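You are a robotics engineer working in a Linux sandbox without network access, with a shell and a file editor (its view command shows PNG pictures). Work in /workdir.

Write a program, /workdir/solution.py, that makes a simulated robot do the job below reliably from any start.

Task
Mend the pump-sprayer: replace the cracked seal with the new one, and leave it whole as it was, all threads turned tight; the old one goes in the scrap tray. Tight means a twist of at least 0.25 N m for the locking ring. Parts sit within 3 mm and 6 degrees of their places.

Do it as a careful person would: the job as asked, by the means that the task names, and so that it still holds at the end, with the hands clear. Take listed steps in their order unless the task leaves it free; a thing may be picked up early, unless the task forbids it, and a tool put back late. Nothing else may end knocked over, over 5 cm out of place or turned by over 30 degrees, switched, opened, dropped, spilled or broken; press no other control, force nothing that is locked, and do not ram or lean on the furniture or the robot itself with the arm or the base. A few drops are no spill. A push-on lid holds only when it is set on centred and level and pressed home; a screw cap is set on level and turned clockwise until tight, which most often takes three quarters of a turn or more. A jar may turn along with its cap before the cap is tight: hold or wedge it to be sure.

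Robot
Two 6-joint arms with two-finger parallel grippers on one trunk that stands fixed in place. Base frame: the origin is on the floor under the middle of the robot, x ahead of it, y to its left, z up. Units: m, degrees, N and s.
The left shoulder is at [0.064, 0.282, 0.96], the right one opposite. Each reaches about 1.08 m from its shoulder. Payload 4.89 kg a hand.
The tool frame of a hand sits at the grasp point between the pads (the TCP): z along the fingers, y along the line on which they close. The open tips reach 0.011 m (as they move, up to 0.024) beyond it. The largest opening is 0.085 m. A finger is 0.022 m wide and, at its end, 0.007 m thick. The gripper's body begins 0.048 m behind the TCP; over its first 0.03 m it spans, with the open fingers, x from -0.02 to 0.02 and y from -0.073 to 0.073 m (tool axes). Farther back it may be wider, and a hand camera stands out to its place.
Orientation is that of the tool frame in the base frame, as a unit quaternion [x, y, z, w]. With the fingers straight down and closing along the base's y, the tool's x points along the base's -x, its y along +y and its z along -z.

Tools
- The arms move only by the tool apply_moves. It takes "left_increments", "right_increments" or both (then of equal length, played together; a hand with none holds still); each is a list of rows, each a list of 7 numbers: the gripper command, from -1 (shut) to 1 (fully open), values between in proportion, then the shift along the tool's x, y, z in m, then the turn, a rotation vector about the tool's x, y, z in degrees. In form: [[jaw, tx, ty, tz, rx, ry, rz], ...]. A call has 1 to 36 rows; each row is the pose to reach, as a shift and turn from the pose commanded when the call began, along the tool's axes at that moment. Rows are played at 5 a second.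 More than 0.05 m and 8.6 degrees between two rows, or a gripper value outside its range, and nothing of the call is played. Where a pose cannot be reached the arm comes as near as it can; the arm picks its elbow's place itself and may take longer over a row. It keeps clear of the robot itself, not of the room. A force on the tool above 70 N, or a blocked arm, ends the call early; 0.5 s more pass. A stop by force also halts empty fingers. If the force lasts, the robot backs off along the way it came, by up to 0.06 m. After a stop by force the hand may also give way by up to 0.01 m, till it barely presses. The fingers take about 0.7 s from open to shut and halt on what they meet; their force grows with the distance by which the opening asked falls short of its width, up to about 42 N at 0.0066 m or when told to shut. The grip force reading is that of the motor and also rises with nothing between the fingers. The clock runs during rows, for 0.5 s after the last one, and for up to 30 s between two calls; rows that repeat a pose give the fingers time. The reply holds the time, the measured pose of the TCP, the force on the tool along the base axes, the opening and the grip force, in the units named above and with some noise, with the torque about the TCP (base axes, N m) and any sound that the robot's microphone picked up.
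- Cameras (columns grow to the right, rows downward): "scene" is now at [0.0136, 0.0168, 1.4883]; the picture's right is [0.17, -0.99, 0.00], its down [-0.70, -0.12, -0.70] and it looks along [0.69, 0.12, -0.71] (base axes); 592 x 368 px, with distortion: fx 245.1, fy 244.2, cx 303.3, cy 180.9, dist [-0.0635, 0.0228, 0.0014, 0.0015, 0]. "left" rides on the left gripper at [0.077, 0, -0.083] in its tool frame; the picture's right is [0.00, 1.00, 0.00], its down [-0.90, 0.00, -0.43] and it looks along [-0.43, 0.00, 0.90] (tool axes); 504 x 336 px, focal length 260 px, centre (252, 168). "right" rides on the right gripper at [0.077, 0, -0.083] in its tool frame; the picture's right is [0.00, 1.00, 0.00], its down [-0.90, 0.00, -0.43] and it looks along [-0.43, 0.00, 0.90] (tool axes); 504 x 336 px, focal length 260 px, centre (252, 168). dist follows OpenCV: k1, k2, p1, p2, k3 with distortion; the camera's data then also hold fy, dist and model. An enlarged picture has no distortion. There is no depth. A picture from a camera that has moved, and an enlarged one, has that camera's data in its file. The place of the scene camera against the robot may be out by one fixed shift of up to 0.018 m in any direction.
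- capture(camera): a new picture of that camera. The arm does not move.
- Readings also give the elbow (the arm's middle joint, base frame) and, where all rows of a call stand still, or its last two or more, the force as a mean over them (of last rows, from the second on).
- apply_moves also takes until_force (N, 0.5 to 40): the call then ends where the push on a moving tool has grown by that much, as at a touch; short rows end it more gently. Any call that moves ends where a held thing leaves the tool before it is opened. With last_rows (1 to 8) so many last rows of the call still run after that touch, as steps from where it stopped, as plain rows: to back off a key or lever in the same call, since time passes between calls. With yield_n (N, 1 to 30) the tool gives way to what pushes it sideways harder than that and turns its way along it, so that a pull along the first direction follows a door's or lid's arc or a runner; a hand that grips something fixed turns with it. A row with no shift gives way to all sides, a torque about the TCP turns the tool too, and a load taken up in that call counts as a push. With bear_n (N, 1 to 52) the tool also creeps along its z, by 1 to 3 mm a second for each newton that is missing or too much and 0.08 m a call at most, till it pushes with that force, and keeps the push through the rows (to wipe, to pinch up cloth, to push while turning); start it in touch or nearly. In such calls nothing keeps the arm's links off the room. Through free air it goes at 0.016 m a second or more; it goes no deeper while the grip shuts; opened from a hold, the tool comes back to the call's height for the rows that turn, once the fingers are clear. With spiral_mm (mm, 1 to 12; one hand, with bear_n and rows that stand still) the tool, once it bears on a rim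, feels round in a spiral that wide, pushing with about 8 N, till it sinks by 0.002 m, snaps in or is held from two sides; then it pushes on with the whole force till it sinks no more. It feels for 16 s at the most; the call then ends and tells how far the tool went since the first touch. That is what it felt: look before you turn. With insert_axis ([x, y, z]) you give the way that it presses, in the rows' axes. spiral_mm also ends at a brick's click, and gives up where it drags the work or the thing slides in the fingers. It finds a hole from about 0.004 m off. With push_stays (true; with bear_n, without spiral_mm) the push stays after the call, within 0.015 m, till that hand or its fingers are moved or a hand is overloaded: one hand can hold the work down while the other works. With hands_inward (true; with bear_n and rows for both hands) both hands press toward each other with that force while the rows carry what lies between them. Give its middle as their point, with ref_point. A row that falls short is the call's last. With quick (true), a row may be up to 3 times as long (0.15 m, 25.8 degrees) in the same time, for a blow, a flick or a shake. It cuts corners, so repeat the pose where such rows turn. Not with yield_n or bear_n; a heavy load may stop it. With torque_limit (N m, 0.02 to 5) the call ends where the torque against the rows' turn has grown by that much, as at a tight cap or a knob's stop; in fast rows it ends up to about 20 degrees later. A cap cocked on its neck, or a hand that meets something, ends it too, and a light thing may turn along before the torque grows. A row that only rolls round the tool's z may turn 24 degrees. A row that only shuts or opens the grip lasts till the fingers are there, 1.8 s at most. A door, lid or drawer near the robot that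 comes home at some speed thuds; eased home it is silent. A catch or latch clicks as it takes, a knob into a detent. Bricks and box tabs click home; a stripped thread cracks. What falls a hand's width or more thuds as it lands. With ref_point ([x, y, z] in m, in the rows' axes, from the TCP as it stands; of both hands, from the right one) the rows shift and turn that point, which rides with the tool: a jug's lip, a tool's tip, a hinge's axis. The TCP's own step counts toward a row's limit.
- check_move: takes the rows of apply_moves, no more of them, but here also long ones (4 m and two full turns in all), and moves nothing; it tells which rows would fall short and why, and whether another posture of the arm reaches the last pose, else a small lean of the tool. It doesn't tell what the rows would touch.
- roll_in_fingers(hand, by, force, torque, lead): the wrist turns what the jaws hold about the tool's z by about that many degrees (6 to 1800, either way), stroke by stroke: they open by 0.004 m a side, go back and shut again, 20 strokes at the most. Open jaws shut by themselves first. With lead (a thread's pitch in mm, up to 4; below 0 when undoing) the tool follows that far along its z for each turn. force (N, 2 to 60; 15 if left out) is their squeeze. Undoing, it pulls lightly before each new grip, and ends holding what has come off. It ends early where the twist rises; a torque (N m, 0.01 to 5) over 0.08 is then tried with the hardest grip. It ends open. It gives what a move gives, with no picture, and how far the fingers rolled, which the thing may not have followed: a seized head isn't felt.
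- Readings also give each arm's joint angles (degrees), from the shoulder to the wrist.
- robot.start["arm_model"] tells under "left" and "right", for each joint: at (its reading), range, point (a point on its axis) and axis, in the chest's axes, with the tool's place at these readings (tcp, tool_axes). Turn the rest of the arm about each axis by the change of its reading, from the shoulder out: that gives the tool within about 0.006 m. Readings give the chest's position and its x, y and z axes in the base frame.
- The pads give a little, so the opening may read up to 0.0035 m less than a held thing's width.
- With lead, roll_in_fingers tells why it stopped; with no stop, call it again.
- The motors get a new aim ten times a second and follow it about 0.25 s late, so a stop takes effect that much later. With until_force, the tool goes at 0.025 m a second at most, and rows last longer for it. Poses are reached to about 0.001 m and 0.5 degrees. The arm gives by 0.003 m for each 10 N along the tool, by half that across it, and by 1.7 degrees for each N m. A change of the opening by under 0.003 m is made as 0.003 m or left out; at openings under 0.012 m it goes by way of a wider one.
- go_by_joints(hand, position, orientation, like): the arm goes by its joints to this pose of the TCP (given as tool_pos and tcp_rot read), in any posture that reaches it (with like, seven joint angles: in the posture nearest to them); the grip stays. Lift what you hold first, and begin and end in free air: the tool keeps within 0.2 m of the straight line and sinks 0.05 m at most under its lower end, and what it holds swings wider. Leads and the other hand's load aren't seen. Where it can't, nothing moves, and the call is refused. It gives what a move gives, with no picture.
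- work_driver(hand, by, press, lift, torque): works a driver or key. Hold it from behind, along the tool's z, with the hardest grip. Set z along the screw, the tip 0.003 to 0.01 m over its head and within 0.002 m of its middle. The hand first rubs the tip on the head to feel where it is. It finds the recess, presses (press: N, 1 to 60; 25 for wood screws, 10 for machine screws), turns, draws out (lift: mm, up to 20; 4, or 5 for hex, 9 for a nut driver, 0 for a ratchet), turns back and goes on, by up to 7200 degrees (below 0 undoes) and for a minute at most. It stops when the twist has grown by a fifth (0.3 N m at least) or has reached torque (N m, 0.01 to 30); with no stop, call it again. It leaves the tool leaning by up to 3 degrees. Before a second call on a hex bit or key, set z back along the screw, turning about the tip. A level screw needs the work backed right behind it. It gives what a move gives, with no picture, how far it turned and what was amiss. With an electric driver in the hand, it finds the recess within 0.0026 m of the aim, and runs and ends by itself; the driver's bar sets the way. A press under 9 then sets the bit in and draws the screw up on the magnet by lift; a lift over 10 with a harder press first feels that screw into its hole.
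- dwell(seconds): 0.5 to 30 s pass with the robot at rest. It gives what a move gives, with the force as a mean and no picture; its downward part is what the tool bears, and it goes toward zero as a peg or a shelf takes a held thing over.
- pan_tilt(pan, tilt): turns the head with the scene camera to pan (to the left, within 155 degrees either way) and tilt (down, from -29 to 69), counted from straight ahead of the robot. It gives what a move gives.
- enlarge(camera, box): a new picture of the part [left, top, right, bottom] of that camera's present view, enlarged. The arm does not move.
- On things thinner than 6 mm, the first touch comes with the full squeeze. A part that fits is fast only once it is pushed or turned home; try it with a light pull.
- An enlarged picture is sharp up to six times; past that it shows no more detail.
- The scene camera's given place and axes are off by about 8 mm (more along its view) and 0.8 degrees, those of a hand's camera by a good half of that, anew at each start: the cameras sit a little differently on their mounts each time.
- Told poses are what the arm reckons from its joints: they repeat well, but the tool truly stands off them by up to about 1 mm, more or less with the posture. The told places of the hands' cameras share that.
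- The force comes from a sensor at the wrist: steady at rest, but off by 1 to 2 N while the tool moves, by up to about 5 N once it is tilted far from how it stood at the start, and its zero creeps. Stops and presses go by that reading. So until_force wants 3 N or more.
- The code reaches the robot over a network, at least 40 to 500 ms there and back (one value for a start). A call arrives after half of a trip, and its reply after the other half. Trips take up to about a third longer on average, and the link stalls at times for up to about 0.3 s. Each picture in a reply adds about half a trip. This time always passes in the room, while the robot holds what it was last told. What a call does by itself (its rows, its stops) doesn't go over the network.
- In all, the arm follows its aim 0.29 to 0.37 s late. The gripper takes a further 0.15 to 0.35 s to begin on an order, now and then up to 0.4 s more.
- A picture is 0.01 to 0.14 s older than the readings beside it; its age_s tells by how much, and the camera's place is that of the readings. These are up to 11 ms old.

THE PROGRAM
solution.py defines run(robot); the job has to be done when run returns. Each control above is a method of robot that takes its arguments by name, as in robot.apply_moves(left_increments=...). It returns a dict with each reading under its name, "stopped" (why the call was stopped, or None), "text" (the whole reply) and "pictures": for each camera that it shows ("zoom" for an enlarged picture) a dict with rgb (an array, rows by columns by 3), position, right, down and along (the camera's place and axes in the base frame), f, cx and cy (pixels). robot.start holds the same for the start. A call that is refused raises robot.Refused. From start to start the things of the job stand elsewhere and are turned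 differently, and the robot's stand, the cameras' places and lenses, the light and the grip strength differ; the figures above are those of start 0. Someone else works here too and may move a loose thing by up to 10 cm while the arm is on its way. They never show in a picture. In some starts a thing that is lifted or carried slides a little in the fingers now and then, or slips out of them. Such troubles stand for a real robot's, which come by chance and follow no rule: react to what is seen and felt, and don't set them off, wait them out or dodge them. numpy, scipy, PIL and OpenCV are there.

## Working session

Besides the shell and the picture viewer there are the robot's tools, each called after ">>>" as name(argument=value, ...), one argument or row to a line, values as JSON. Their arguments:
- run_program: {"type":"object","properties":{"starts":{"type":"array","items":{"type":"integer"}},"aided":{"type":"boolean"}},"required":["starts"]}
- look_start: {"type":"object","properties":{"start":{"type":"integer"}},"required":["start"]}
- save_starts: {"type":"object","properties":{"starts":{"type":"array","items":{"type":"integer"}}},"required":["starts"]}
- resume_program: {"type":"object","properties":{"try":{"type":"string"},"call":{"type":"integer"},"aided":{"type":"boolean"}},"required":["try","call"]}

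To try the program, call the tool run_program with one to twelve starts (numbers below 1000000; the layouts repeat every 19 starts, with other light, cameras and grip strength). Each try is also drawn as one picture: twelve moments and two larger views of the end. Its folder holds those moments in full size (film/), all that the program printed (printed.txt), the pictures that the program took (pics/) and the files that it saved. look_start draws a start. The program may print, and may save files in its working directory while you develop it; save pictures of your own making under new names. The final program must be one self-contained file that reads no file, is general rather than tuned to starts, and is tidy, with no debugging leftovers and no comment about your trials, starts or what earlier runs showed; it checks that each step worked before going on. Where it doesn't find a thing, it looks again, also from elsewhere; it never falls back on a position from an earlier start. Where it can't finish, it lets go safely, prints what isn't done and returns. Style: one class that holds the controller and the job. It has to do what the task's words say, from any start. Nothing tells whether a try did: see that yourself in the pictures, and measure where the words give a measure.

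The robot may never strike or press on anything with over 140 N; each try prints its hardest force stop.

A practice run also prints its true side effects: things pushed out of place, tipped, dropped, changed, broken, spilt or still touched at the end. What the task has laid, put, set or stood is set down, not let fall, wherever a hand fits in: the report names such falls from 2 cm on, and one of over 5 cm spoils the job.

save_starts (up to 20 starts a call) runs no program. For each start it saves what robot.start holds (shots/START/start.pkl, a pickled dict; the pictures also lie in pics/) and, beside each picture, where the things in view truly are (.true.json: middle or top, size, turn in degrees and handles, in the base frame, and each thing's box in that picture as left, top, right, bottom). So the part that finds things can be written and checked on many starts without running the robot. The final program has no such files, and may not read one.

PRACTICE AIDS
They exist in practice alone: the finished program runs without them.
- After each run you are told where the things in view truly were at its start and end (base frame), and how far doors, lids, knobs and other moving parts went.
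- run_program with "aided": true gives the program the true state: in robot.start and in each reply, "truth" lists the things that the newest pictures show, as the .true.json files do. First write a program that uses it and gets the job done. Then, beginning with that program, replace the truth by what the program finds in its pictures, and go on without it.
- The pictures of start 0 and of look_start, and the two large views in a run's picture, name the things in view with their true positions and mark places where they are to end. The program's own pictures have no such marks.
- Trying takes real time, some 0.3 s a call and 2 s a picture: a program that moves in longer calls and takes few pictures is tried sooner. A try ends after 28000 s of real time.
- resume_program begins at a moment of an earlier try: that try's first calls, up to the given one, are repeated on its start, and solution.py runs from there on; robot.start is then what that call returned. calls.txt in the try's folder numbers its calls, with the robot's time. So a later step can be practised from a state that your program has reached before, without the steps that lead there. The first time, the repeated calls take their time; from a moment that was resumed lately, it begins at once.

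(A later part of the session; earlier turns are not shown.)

View /workdir/tmp/s.png

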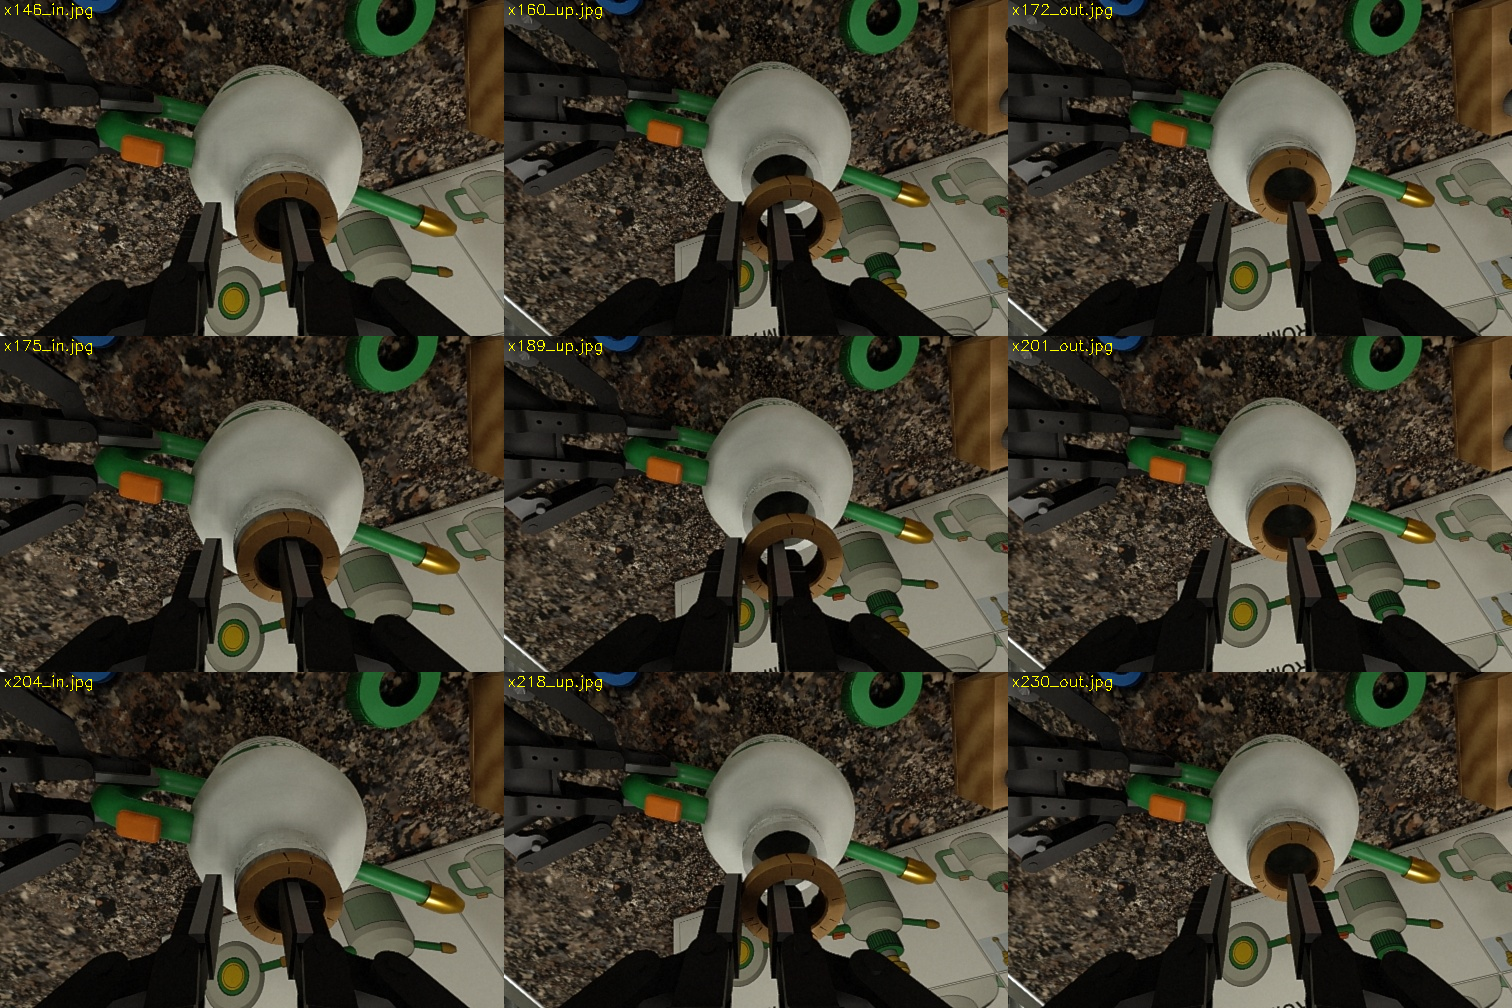

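```bash
cd /workdir && cat src/b_model.py src/c_vision.py
```

```text
    # ------------------------------------------------------------------ models of the things

    @staticmethod
    def turned_shape(name):
        """Surface points, sharp rims, side walls and the filled section of a turned part."""
        shape = {'skin': [], 'rims': [], 'walls': [], 'tubes': [], 'section': np.zeros((640, 240), np.uint8)}
        for colour, corners in SECTIONS[name]:
            cv2.fillPoly(shape['section'], [np.int32(np.array(corners) * 4)], 1)
            corners = np.array(corners) / 1000
            for before, here, after in zip(np.roll(corners, 1, 0), corners, np.roll(corners, -1, 0)):
                normals = [np.array([d[1], -d[0]]) / np.hypot(*d) for d in (here - before, after - here)]
                if here[0] > 0 and np.linalg.det(normals) > 0.4:
                    out = (normals[0] + normals[1]) * 0.0005
                    shape['rims'].append((colour, circle(*here, 48), circle(*here + out, 48),
                                          np.cross(UP, circle(1, 0, 48))))
                if normals[1][0] > 0.5 and np.hypot(*(after - here)) > 0.003:
                    shape['walls'].append((colour, line(here, after, 0.0015)[1:-1], normals[1]))
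                for radius, height in line(here, after, 0.005)[:-1] if normals[1][0] > -0.5 else []:
                    shape['skin'].append((colour, circle(radius, height, int(radius * 1200) + 1)))
        for colour, radius, start, end in TUBES if name == 'tank' else []:
            start, end = (np.array([x, 0, height]) / 1000 for x, height in (start, end))
            ball = np.vstack([np.eye(3), -np.eye(3)]) * radius / 1000
            shape['skin'] += [(colour, centre + ball) for centre in line(start, end, 0.006)]
            if colour == 'green':
                shape['tubes'].append((colour, radius / 1000, start, end))
        return shape

    @staticmethod
    def box_shape(name):
        """Surface points and sharp rims of the block or the tray."""
        colour, (length, width, height) = BOXES[name]
        corners = np.array([(1, 1, 0), (-1, 1, 0), (-1, -1, 0), (1, -1, 0)]) * (length, width, 0) / 2
        shape = {'skin': [], 'rims': [], 'walls': [], 'tubes': []}
        for start, end in zip(corners, np.roll(corners, -1, 0)):
            side = line(start, end, 0.005)[1:-1]
            shape['skin'] += [(colour, side + UP * level) for level in line(0, height, 0.012)]
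            for inset in (0, 0.003) if name == 'tray' else (0,):
                top = side[1:-1] * (1 - 2 * inset / np.array([length, width, 1])) + UP * height
                shape['rims'].append((colour, top, top + UP * 0.001, np.tile(end - start, (len(top), 1))))
        for x, radius in HOLES.values() if name == 'block' else []:
            rim = circle(radius, height, 48) + (x, 0, 0)
            shape['rims'].append((colour, rim, rim + UP * 0.001, np.cross(UP, circle(1, 0, 48))))
            shape['skin'] += [(tint, circle(radius + margin, height, 24) + (x, 0, 0))
                              for tint, margin in ((colour, 0.002), ('dark', -0.002))]
        return shape

    def where(self, name):
        """Frame of a thing or a hand in the base frame."""
        if name in HANDS:
            return tool_frame(self.pose(name))
        parent, offset = self.places[name]
        return offset if parent is None else self.where(parent) @ offset

    def attach(self, name, parent, where=None):
        """Note that a thing rides on another one or a hand, or with no parent stands by itself."""
        where = self.where(name) if where is None else where
        self.places[name] = (parent, where if parent is None else np.linalg.inv(self.where(parent)) @ where)

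    def group(self, name):
        """A thing and all that rides on it."""
        riders = [other for other, (parent, _) in self.places.items() if parent == name]
        return [name] + [member for other in riders for member in self.group(other)]

    def skin(self, names):
        """Surface points of things in the base frame, and the colour of each."""
        points, colours = [np.zeros((0, 3))], []
        for name in names:
            where = self.where(name)
            for colour, patch in self.shapes[name]['skin']:
                points.append(apply(where, patch))
                colours += [colour] * len(patch)
        return np.vstack(points), np.array(colours)

    def inside(self, name, points):
        """Which points lie in a thing's solid body."""
        local = apply(np.linalg.inv(self.where(name)), points)
        if name in BOXES:
            size = np.array(BOXES[name][1])
            return (name == 'block') & (np.abs(local - UP * size / 2) < size / 2).all(-1)
        section = self.shapes[name]['section']
        row = np.rint(local[..., 2] * 4000).astype(int)
        column = np.rint(np.hypot(local[..., 0], local[..., 1]) * 4000).astype(int)
        near = (row >= 0) & (row < section.shape[0]) & (column < section.shape[1])
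        return near & (section[row * near, column * near] > 0)

    # ------------------------------------------------------------------ pictures

    @staticmethod
    def white_balance(picture):
        """Gains that make the palest of a picture's bright parts neutral."""
        pixels = cv2.blur(picture['rgb'].astype(np.float32) / 255, (5, 5)).reshape(-1, 3)
        pixels = pixels[pixels.max(1) < 0.95]
        pixels = pixels[pixels.max(1) >= np.percentile(pixels.max(1), 70)]
        paleness = pixels.min(1) / pixels.max(1)
        white = np.median(pixels[paleness >= np.percentile(paleness, 70)], axis=0)
        return white.mean() / white

    def colour_masks(self, camera, picture):
        """A picture, balanced and smoothed, and where it shows each of the known colours."""
        rgb = cv2.GaussianBlur(picture['rgb'].astype(np.float32) / 255 * self.gains[camera], (0, 0), 0.8)
        hsv = cv2.cvtColor(rgb, cv2.COLOR_RGB2HSV)
        hsv[..., 0] = (hsv[..., 0] + 60) % 360 - 60
        masks = {name: ((hsv >= low) & (hsv <= high)).all(-1) for name, (low, high) in COLOURS.items()}
        grey, window = np.sqrt(rgb).mean(2), (max(3, int(picture['f'] / 80)),) * 2
        masks['plain white'] = masks['white'] & (cv2.blur(grey ** 2, window) - cv2.blur(grey, window) ** 2 < 0.02 ** 2)
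        masks['dark'] = hsv[..., 2] < 0.6 * ndimage.maximum_filter(hsv[..., 2], int(picture['f'] / 12))
        return rgb, masks

    def develop(self, hand, picture):
        """A hand camera's picture with its calibrated place, its colour masks and the hand's state."""
        left, _, right = np.linalg.svd(np.column_stack([picture[k] for k in ('right', 'down', 'along')]))
        told = frame(picture['position'])
        told[:3, :3] = left @ right
        rgb, masks = self.colour_masks(hand, picture)
        self.brackets[hand] = np.linalg.inv(self.where(hand)) @ told
        return {'hand': hand, 'told': told, 'f': picture['f'], 'centre': (picture['cx'], picture['cy']),
                'image': np.sqrt(rgb), 'masks': masks, 'raw': picture['rgb'],
                'tool': self.where(hand), 'opening': self.read(hand, 'gripper_width')}

    def camera(self, view):
        """Calibrated frame of the camera that took a view."""
        return view['told'] @ self.mounts[view['hand']]

    def project(self, view, points):
        """Pixel coordinates (array indices) of points; far outside the picture when behind it."""
        local = apply(np.linalg.inv(self.camera(view)), points)
        return local[..., :2] / np.maximum(local[..., 2:], 1e-4) * view['f'] + view['centre'] - 0.5

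    @staticmethod
    def sample(image, pixels):
        """Values of an image at pixel coordinates, not a number outside it."""
        flat = np.clip(pixels, -9, 9999).astype(np.float32).reshape(-1, 2)
        padded = np.resize(flat, (len(flat) // 1024 + 1, 1024, 2))
        values = cv2.remap(np.asarray(image, np.float32), padded, None, cv2.INTER_LINEAR, borderValue=(np.nan,) * 4)
        return values.reshape(-1, *image.shape[2:])[:len(flat)].reshape(pixels.shape[:-1] + image.shape[2:])

    def capture(self, hand):
        return self.develop(hand, self.robot.capture(camera=hand)['pictures'][hand])

    def enlarge(self, hand, points):
        """A view of the part of a hand camera's picture that holds these points."""
        size = self.lenses[hand]['size']
        pixels = self.project(dict(self.lenses[hand], hand=hand, told=self.where(hand) @ self.brackets[hand]), points)
        share = np.clip((np.ptp(pixels, axis=0) + 36) / size, 0.2, 1).max()
        if share > 0.85:
            return self.capture(hand)
        corner = np.clip((pixels.min(0) + pixels.max(0) - share * size) / 2, 0, size * (1 - share))
        box = [int(value) for value in (*corner, *corner + share * size)]
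        return self.develop(hand, self.robot.enlarge(camera=hand, box=box)['pictures']['zoom'])

    def hidden(self, eye, points, things, skip=0):
        """Which points these things hide from an eye, not counting the first `skip` mm of the way."""
        sight = (eye - points) / np.linalg.norm(eye - points, axis=1, keepdims=True)
        steps = np.r_[np.arange(skip, 20), np.arange(20, 110, 2), np.arange(110, 300, 8)] / 1000
        rays = points[:, None] + sight[:, None] * steps[:, None]
        return np.any([self.inside(name, rays).any(-1) for name in things], axis=0)

    def visible(self, view, points, skip=0):
        """Which points are in the picture and hidden neither by a known thing nor by the fingers."""
        pixels = self.project(view, points)
        framed = ((pixels > 2) & (pixels < np.array(view['raw'].shape[1::-1]) - 3)).all(-1)
        eye = self.camera(view)[:3, 3]
        distance = np.linalg.norm(points - eye, axis=1, keepdims=True)
        shares = np.minimum(np.arange(0.05, 0.17, 0.002), distance - 0.002) / distance
        rays = eye + (points - eye)[:, None] * shares[..., None]
        x, y, z = np.moveaxis(apply(np.linalg.inv(view['tool']), rays), -1, 0)
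        gap, back = np.abs(y) - view['opening'] / 2, self.fingertip(view['opening']) - z
        finger = ((np.abs(x) < 0.012) & (back > -0.001) & (back < 0.08)
                  & (gap > 0) & (gap < 0.011 + 0.5 * np.maximum(back - 0.02, 0)))
        return framed & ~finger.any(-1) & ~self.hidden(eye, points, self.places, skip)

    def outline(self, view, names):
        """Points on the edges of things that a view should show, their directions and colours."""
        edges = []
        for name in names:
            where, shape = self.where(name), self.shapes[name]
            eye = apply(np.linalg.inv(where), self.camera(view)[None, :3, 3])[0]
            pieces = list(shape['rims'])
            for (colour, wall, normal), side in itertools.product(shape['walls'], (-1, 1)):
                cosine = (wall[0, 0] - normal[1] * (eye[2] - wall[0, 1]) / normal[0]) / np.hypot(*eye[:2])
                if abs(cosine) < 0.98:
                    plane = np.array([heading(bearing(eye) + side * np.degrees(np.arccos(cosine))), UP])
                    pieces.append((colour, wall @ plane, (wall + normal * 0.0007) @ plane,
                                   np.tile((-normal[1], normal[0]) @ plane, (len(wall), 1))))
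            for colour, radius, start, end in shape['tubes']:
                across = np.cross(end - start, eye - start)
                core = line(start, end, 0.002)
                for out in np.outer((-1, 1), across / np.linalg.norm(across)):
                    pieces.append((colour, core + out * radius, core, np.tile(end - start, (len(core), 1))))
            edges += [(apply(where, on), apply(where, off), along @ where[:3, :3].T, [colour] * len(on))
                      for colour, on, off, along in pieces]
        on, off, along, colours = (np.concatenate(column) for column in zip(*edges))
        seen = self.visible(view, off)
        return on[seen], along[seen] / np.linalg.norm(along[seen], axis=1, keepdims=True), colours[seen]

    def edge_evidence(self, view, names, pivot, reach):
        """For each expected edge point: how much the picture looks like that edge at each offset across
        it, and how far a shift (m) or a tilt (degrees) of the pivot frame carries it. Offsets
        count in mm, or in steps of two pixels where those are longer."""
        points, along, colours = self.outline(view, names)
        pixels = self.project(view, points)
        tangent = self.project(view, points + along * 1e-4) - pixels
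        tangent /= np.linalg.norm(tangent, axis=1, keepdims=True)
        distance = np.linalg.norm(points - self.camera(view)[:3, 3], axis=1, keepdims=True)
        scale = np.maximum(view['f'] / distance / 1000, 2)
        normal = tangent[:, ::-1] * (1, -1)
        motions = [np.tile(axis, (len(points), 1)) for axis in pivot[:3, :3].T]
        motions += [np.cross(axis, points - pivot[:3, 3]) * np.pi / 180 for axis in pivot[:3, :3].T]
        gain = np.column_stack([((self.project(view, points + motion * 1e-4) - pixels) * normal).sum(1)
                                for motion in motions]) * 1e4 / scale
        offsets = np.arange(-reach, reach + 0.01, EDGE_STEP)
        across = pixels[:, None] + (normal * scale)[:, None] * offsets[:, None]
        strips = [across[:, :, None] + (normal * side)[:, None, None]
                  + tangent[:, None, None] * np.array([-2, 0, 2])[:, None] for side in (-1, 1, -3, 3)]
        near, far = (self.sample(view['image'], strip).mean(2) for strip in strips[:2])
        step = np.linalg.norm(near - far, axis=-1)
        coloured = np.zeros_like(step)
        for colour in set(colours):
            rows = colours == colour
            sides = [self.sample(view['masks'][colour], strip[rows]).mean(2) for strip in strips[2:]]
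            coloured[rows] = np.maximum(*sides) ** 2
        evidence = np.nan_to_num(coloured * step ** 2 / (step ** 2 + 0.025 ** 2))
        peak = np.nan_to_num(step) * (evidence > 0.2)
        ridge = (peak >= ndimage.maximum_filter1d(peak, 5, axis=1)) * evidence
        return ridge, gain

    def fit(self, name, views, spread, pivot=None):
        """Move a thing's model till its edges lie on those in the views, starting within about `spread`
        (three shifts in m, three tilts in degrees) along the pivot's axes. Returns the share of the
        expected edges that were found."""
        names = self.group(name)
        spread = np.maximum(spread, 1e-6)
        moved = np.zeros(6)
        random = np.random.default_rng(0)
        for width in (1.0, 0.4, 0.15, 0.06, 0.03):
            about = self.where(name) if pivot is None else pivot
            reach = 2 + round(2500 * spread[:3].max() * width)
            ridge, gain = (np.vstack(part) for part in
                           zip(*[self.edge_evidence(view, names, about, reach) for view in views]))
            if len(ridge) < 25:
                return 0.0
            blur = 0.25 + 0.5 * width
            offsets = np.arange(ridge.shape[1]) * EDGE_STEP - reach
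            closeness = -0.5 * (np.arange(-12, 13) * EDGE_STEP / blur) ** 2
            response = np.exp(ndimage.grey_dilation(np.log(ridge + 1e-9), structure=closeness[None], mode='nearest'))
            best = np.zeros(6)
            for shrink in (1, 0.4, 0.15):
                trials = np.vstack([best, best + random.normal(size=(700, 6)) * spread * width * shrink])
                index = np.rint((trials @ gain.T + reach) / EDGE_STEP).clip(0, len(offsets) - 1).astype(int)
                support = response[np.arange(len(gain)), index].mean(1)
                best = trials[np.argmax(support - 0.004 * (((moved + trials) / spread) ** 2).sum(1))]
            for _ in range(4):
                weight = ridge * np.exp(-0.5 * ((offsets - (gain @ best)[:, None]) / blur) ** 2)
                found, weight = offsets[weight.argmax(1)], weight.max(1)
                normal = gain.T * weight
                best = np.linalg.solve(normal @ gain + np.diag(spread ** -2.0), normal @ found - moved / spread ** 2)
            moved += best
            shift = about @ frame(best[:3], best[3:]) @ np.linalg.inv(about)
            self.attach(name, self.places[name][0], shift @ self.where(name))
        near = np.abs(offsets - (gain @ best)[:, None]) < 0.7
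        return float(((ridge * near).max(1) > 0.3).mean())
```

```bash
cd /workdir && sed -n '1,/def calibrate/p' src/d_survey.py | sed '/def measure(/,/def detect/{/def detect/!d}'
```

```text
    def agreement(self, views, frames, points, colours):
        """For each frame and each of a thing's points, how far the views show its colour there."""
        if len(frames) > 2000:
            return np.vstack([self.agreement(views, half, points, colours) for half in np.array_split(frames, 2)])
        carried = apply(frames, points)
        agreeing, seen = np.zeros(carried.shape[:2]), np.ones(carried.shape[:2])
        for view in views:
            pixels = self.project(view, carried)
            for colour in set(colours):
                values = self.sample(view['masks'][colour], pixels[:, colours == colour])
                agreeing[:, colours == colour] += np.nan_to_num(values)
                seen[:, colours == colour] += np.isfinite(values)
        return agreeing / seen

    def excusing(self, view, name):
        """A view without what may hide a thing or pass for it: the fingers, their load, the tank, the block."""
        tip, half = self.fingertip(view['opening']), view['opening'] / 2
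        finger = np.array([(x, half + y, z) for x in (-0.018, 0.018)
                           for y, z in ((0, tip), (0.012, tip), (-0.025, -0.06), (0.04, -0.05))])
        covers = [apply(view['tool'], finger * (1, side, 1)) for side in (-1, 1)]
        covers += [self.skin([part])[0] for part in self.held(view['hand']) if part != name]
        if name != 'tank':
            covers.append(apply(self.where('tank'), np.vstack([circle(0.055, h, 24) for h in (0, 0.11)])))
        if name == 'old seal':
            covers.append(self.skin(['block'])[0])
        covered = np.zeros(view['raw'].shape[:2], np.uint8)
        for points in covers:
            cv2.fillConvexPoly(covered, cv2.convexHull(np.int32(self.project(view, points).clip(-3000, 3000))), 1)
        masks = {colour: np.where((covered > 0) & ~(mask & (colour == 'blue')), np.float16('nan'), mask)
                 for colour, mask in view['masks'].items()}
        return dict(view, masks=masks)

    def search(self, name, views, spots):
        """Put a thing's model where its colours best match the views, trying these spots."""
        random = np.random.default_rng(0)
        views = [self.excusing(view, name) for view in views]
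        points, colours = self.skin(self.group(name))
        eyes = apply(self.where(name), np.array([(0, 0.3, 0.6), (0, -0.3, 0.6)]))
        outer = ~np.all([self.hidden(eye, points, self.group(name), skip=3) for eye in eyes], 0)
        weight = np.array([np.sum(outer & (colours == colour)) + 10.0 for colour in colours]) ** -0.7 * outer
        chosen = random.choice(len(points), 100, p=weight / weight.sum())
        points, colours = apply(np.linalg.inv(self.where(name)), points[chosen]), colours[chosen]
        halo = circle(np.hypot(*points[:, :2].T).max() + 0.03, 0, 12)
        points, colours = np.vstack([points, halo]), np.r_[colours, [self.shapes[name]['skin'][0][0]] * 12]
        votes = np.r_[np.full(100, 1 / 100), np.full(12, -0.5 / 12)]

        def frames(trials):
            return frame(np.column_stack([trials[:, :2], np.full(len(trials), self.counter)]),
                         trials[:, 2:] * UP)

        def best(trials, count):
            return trials[np.argsort(-self.agreement(views, frames(trials), points, colours) @ votes)[:count]]

        def turned(places, yaws):
            return np.array([(*place[:2], yaw) for place in places for yaw in yaws])

        trials = best(turned(spots, (0, 45, 90, 135) if name in BOXES else (0,)), 30)
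        trials = best(turned(trials, range(0, 360, 6)), 20)
        for step in (0.004, 0.002, 0.001):
            nearby = trials + random.normal(size=(60, len(trials), 3)) * step * (1, 1, 1000)
            nearby[::3] += (0, 0, 180)
            trials = best(np.vstack([trials, *nearby]), 20)
        self.attach(name, None, frames(trials[:1])[0])

    def orient(self, views):
        """Turn the tank's model till its handle and nozzle lie on those in the views; tell whether they do."""
        points, colours = zip(*[(point, colour) for colour, _, start, end in TUBES for point in
                                line((start[0], 0, start[1]), (end[0], 0, end[1]), 4) / 1000])
        frames = self.where('tank') @ frame(np.zeros((180, 3)), np.outer(np.arange(180) * 2, UP))
        points, colours = apply(frames, np.array(points)), np.array(colours)
        hits, seen = np.zeros(180), np.zeros(180)
        for view in views:
            visible = self.visible(view, points.reshape(-1, 3)).reshape(180, -1)
            for colour in set(colours):
                values = self.sample(view['masks'][colour], self.project(view, points[:, colours == colour]))
                hits += (np.nan_to_num(values) * visible[:, colours == colour]).sum(1)
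            seen += visible.sum(1)
        best = np.argmax(ndimage.gaussian_filter1d(hits - 0.4 * seen, 1.5, mode='wrap'))
        self.attach('tank', None, frames[best])
        return hits[best] > max(0.45 * seen[best], 12)

    def coloured_share(self, name, views, white='white'):
        """The share of a thing's visible points that have their colour within a millimetre in the views."""
        points, colours = self.skin(self.group(name))
        points, colours = points[::3], np.where(colours == 'white', white, colours)[::3]
        values = []
        for view in views:
            seen = self.visible(view, points, skip=2)
            for colour in set(colours[seen]):
                around = points[seen & (colours == colour), None] + circle(0.001, 0, 4)
                values.extend(np.nan_to_num(self.sample(view['masks'][colour], self.project(view, around))).max(1))
        return np.mean(values) if len(values) > 15 else 0.0

    def detect(self, name, views, spots):
        """Search the views for a thing that stands at one of these spots; tell whether it is there."""
        before = self.places[name]
        for _ in range(3):
            if len(spots) == 0:
                break
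            self.search(name, views, spots)
            self.fit(name, views, (0.003, 0.003, 0.001, 0, 0, 3))
            self.search(name, views, self.where(name)[None, :3, 3])
            if (name != 'tank' or self.orient(views)) and self.measure(name, views):
                return True
            spots = spots[np.linalg.norm(spots - self.where(name)[:3, 3], axis=1) > 0.04]
        self.places[name] = before
        return False

    # ------------------------------------------------------------------ calibration and the map

    def calibrate(self, hand, views, doubt):
```

```bash
cd /workdir && grep -n "GRIPS" src/*.py | cut -c1-170; grep -h -A3 "> detect" runs/03[47]*/log.txt | grep "measure" | grep -v "err \[.*[0-9][0-9]\." | awk '{for(i=1;i<=NF;i++) if($i ~ /^e[01]\./) print $4,$5,$(i-1),$i,$(i+1)}' | sort | awk '{k=$1" "$2" "$3; if(!(k in a)) a[k]=$4" "$5; b[k]=$4; n[k]++} END{for(k in a) print k,a[k],b[k],n[k]}'; cat ed.py
```

```text
src/a_head.py:63:GRIPS = {
src/d_survey.py:119:            grip = frame(UP * GRIPS[name][1])
src/f_job.py:27:            distance = GRIPS['plunger'][4] / np.ptp(rays @ heading(bearing(rays.mean(0)) + 90))
src/f_job.py:179:        return levelled(self.where(name) @ frame(UP * GRIPS[name][0]))
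src/f_job.py:183:        offsets = [tool_frame((0, 0, 0, 0, tilt, 0)) @ frame(-UP * GRIPS[name][1]) for tilt in tilts]
src/f_job.py:191:        pose = self.choose(hand, tools, GRIPS[name][2], UP * rise, [name] if name != 'tank' else ['ring'],
src/f_job.py:197:        opening, squeeze, width = GRIPS[name][2:]
src/f_job.py:225:        self.grip(hand, GRIPS[name][2])
src/f_job.py:286:        opening, in_hand = GRIPS[name][2], np.linalg.inv(self.places[name][1])
src/f_job.py:392:        self.grip(hand, GRIPS['new seal'][2])
src/f_job.py:521:            gaps = self.gauge(hand, GRIPS['tank'][2], self.group('tank'), load=False)(end)
tray on ok e0.81 c0.85 e0.95 19
ring on ok e0.69 c0.93 e0.85 3
tank on ok e0.54 c0.82 e0.85 46
block on ok e0.72 c0.89 e0.99 20
old seal FAIL e0.00 c-1.00 e0.26 12
new seal ok e0.77 c0.83 e0.93 22
import sys
def rep(f,a,b,n=1):
    p='/workdir/src/'+f if not f.startswith('/') else f
    s=open(p).read(); assert s.count(a)==n,(f,a[:60],s.count(a)); open(p,'w').write(s.replace(a,b))
```

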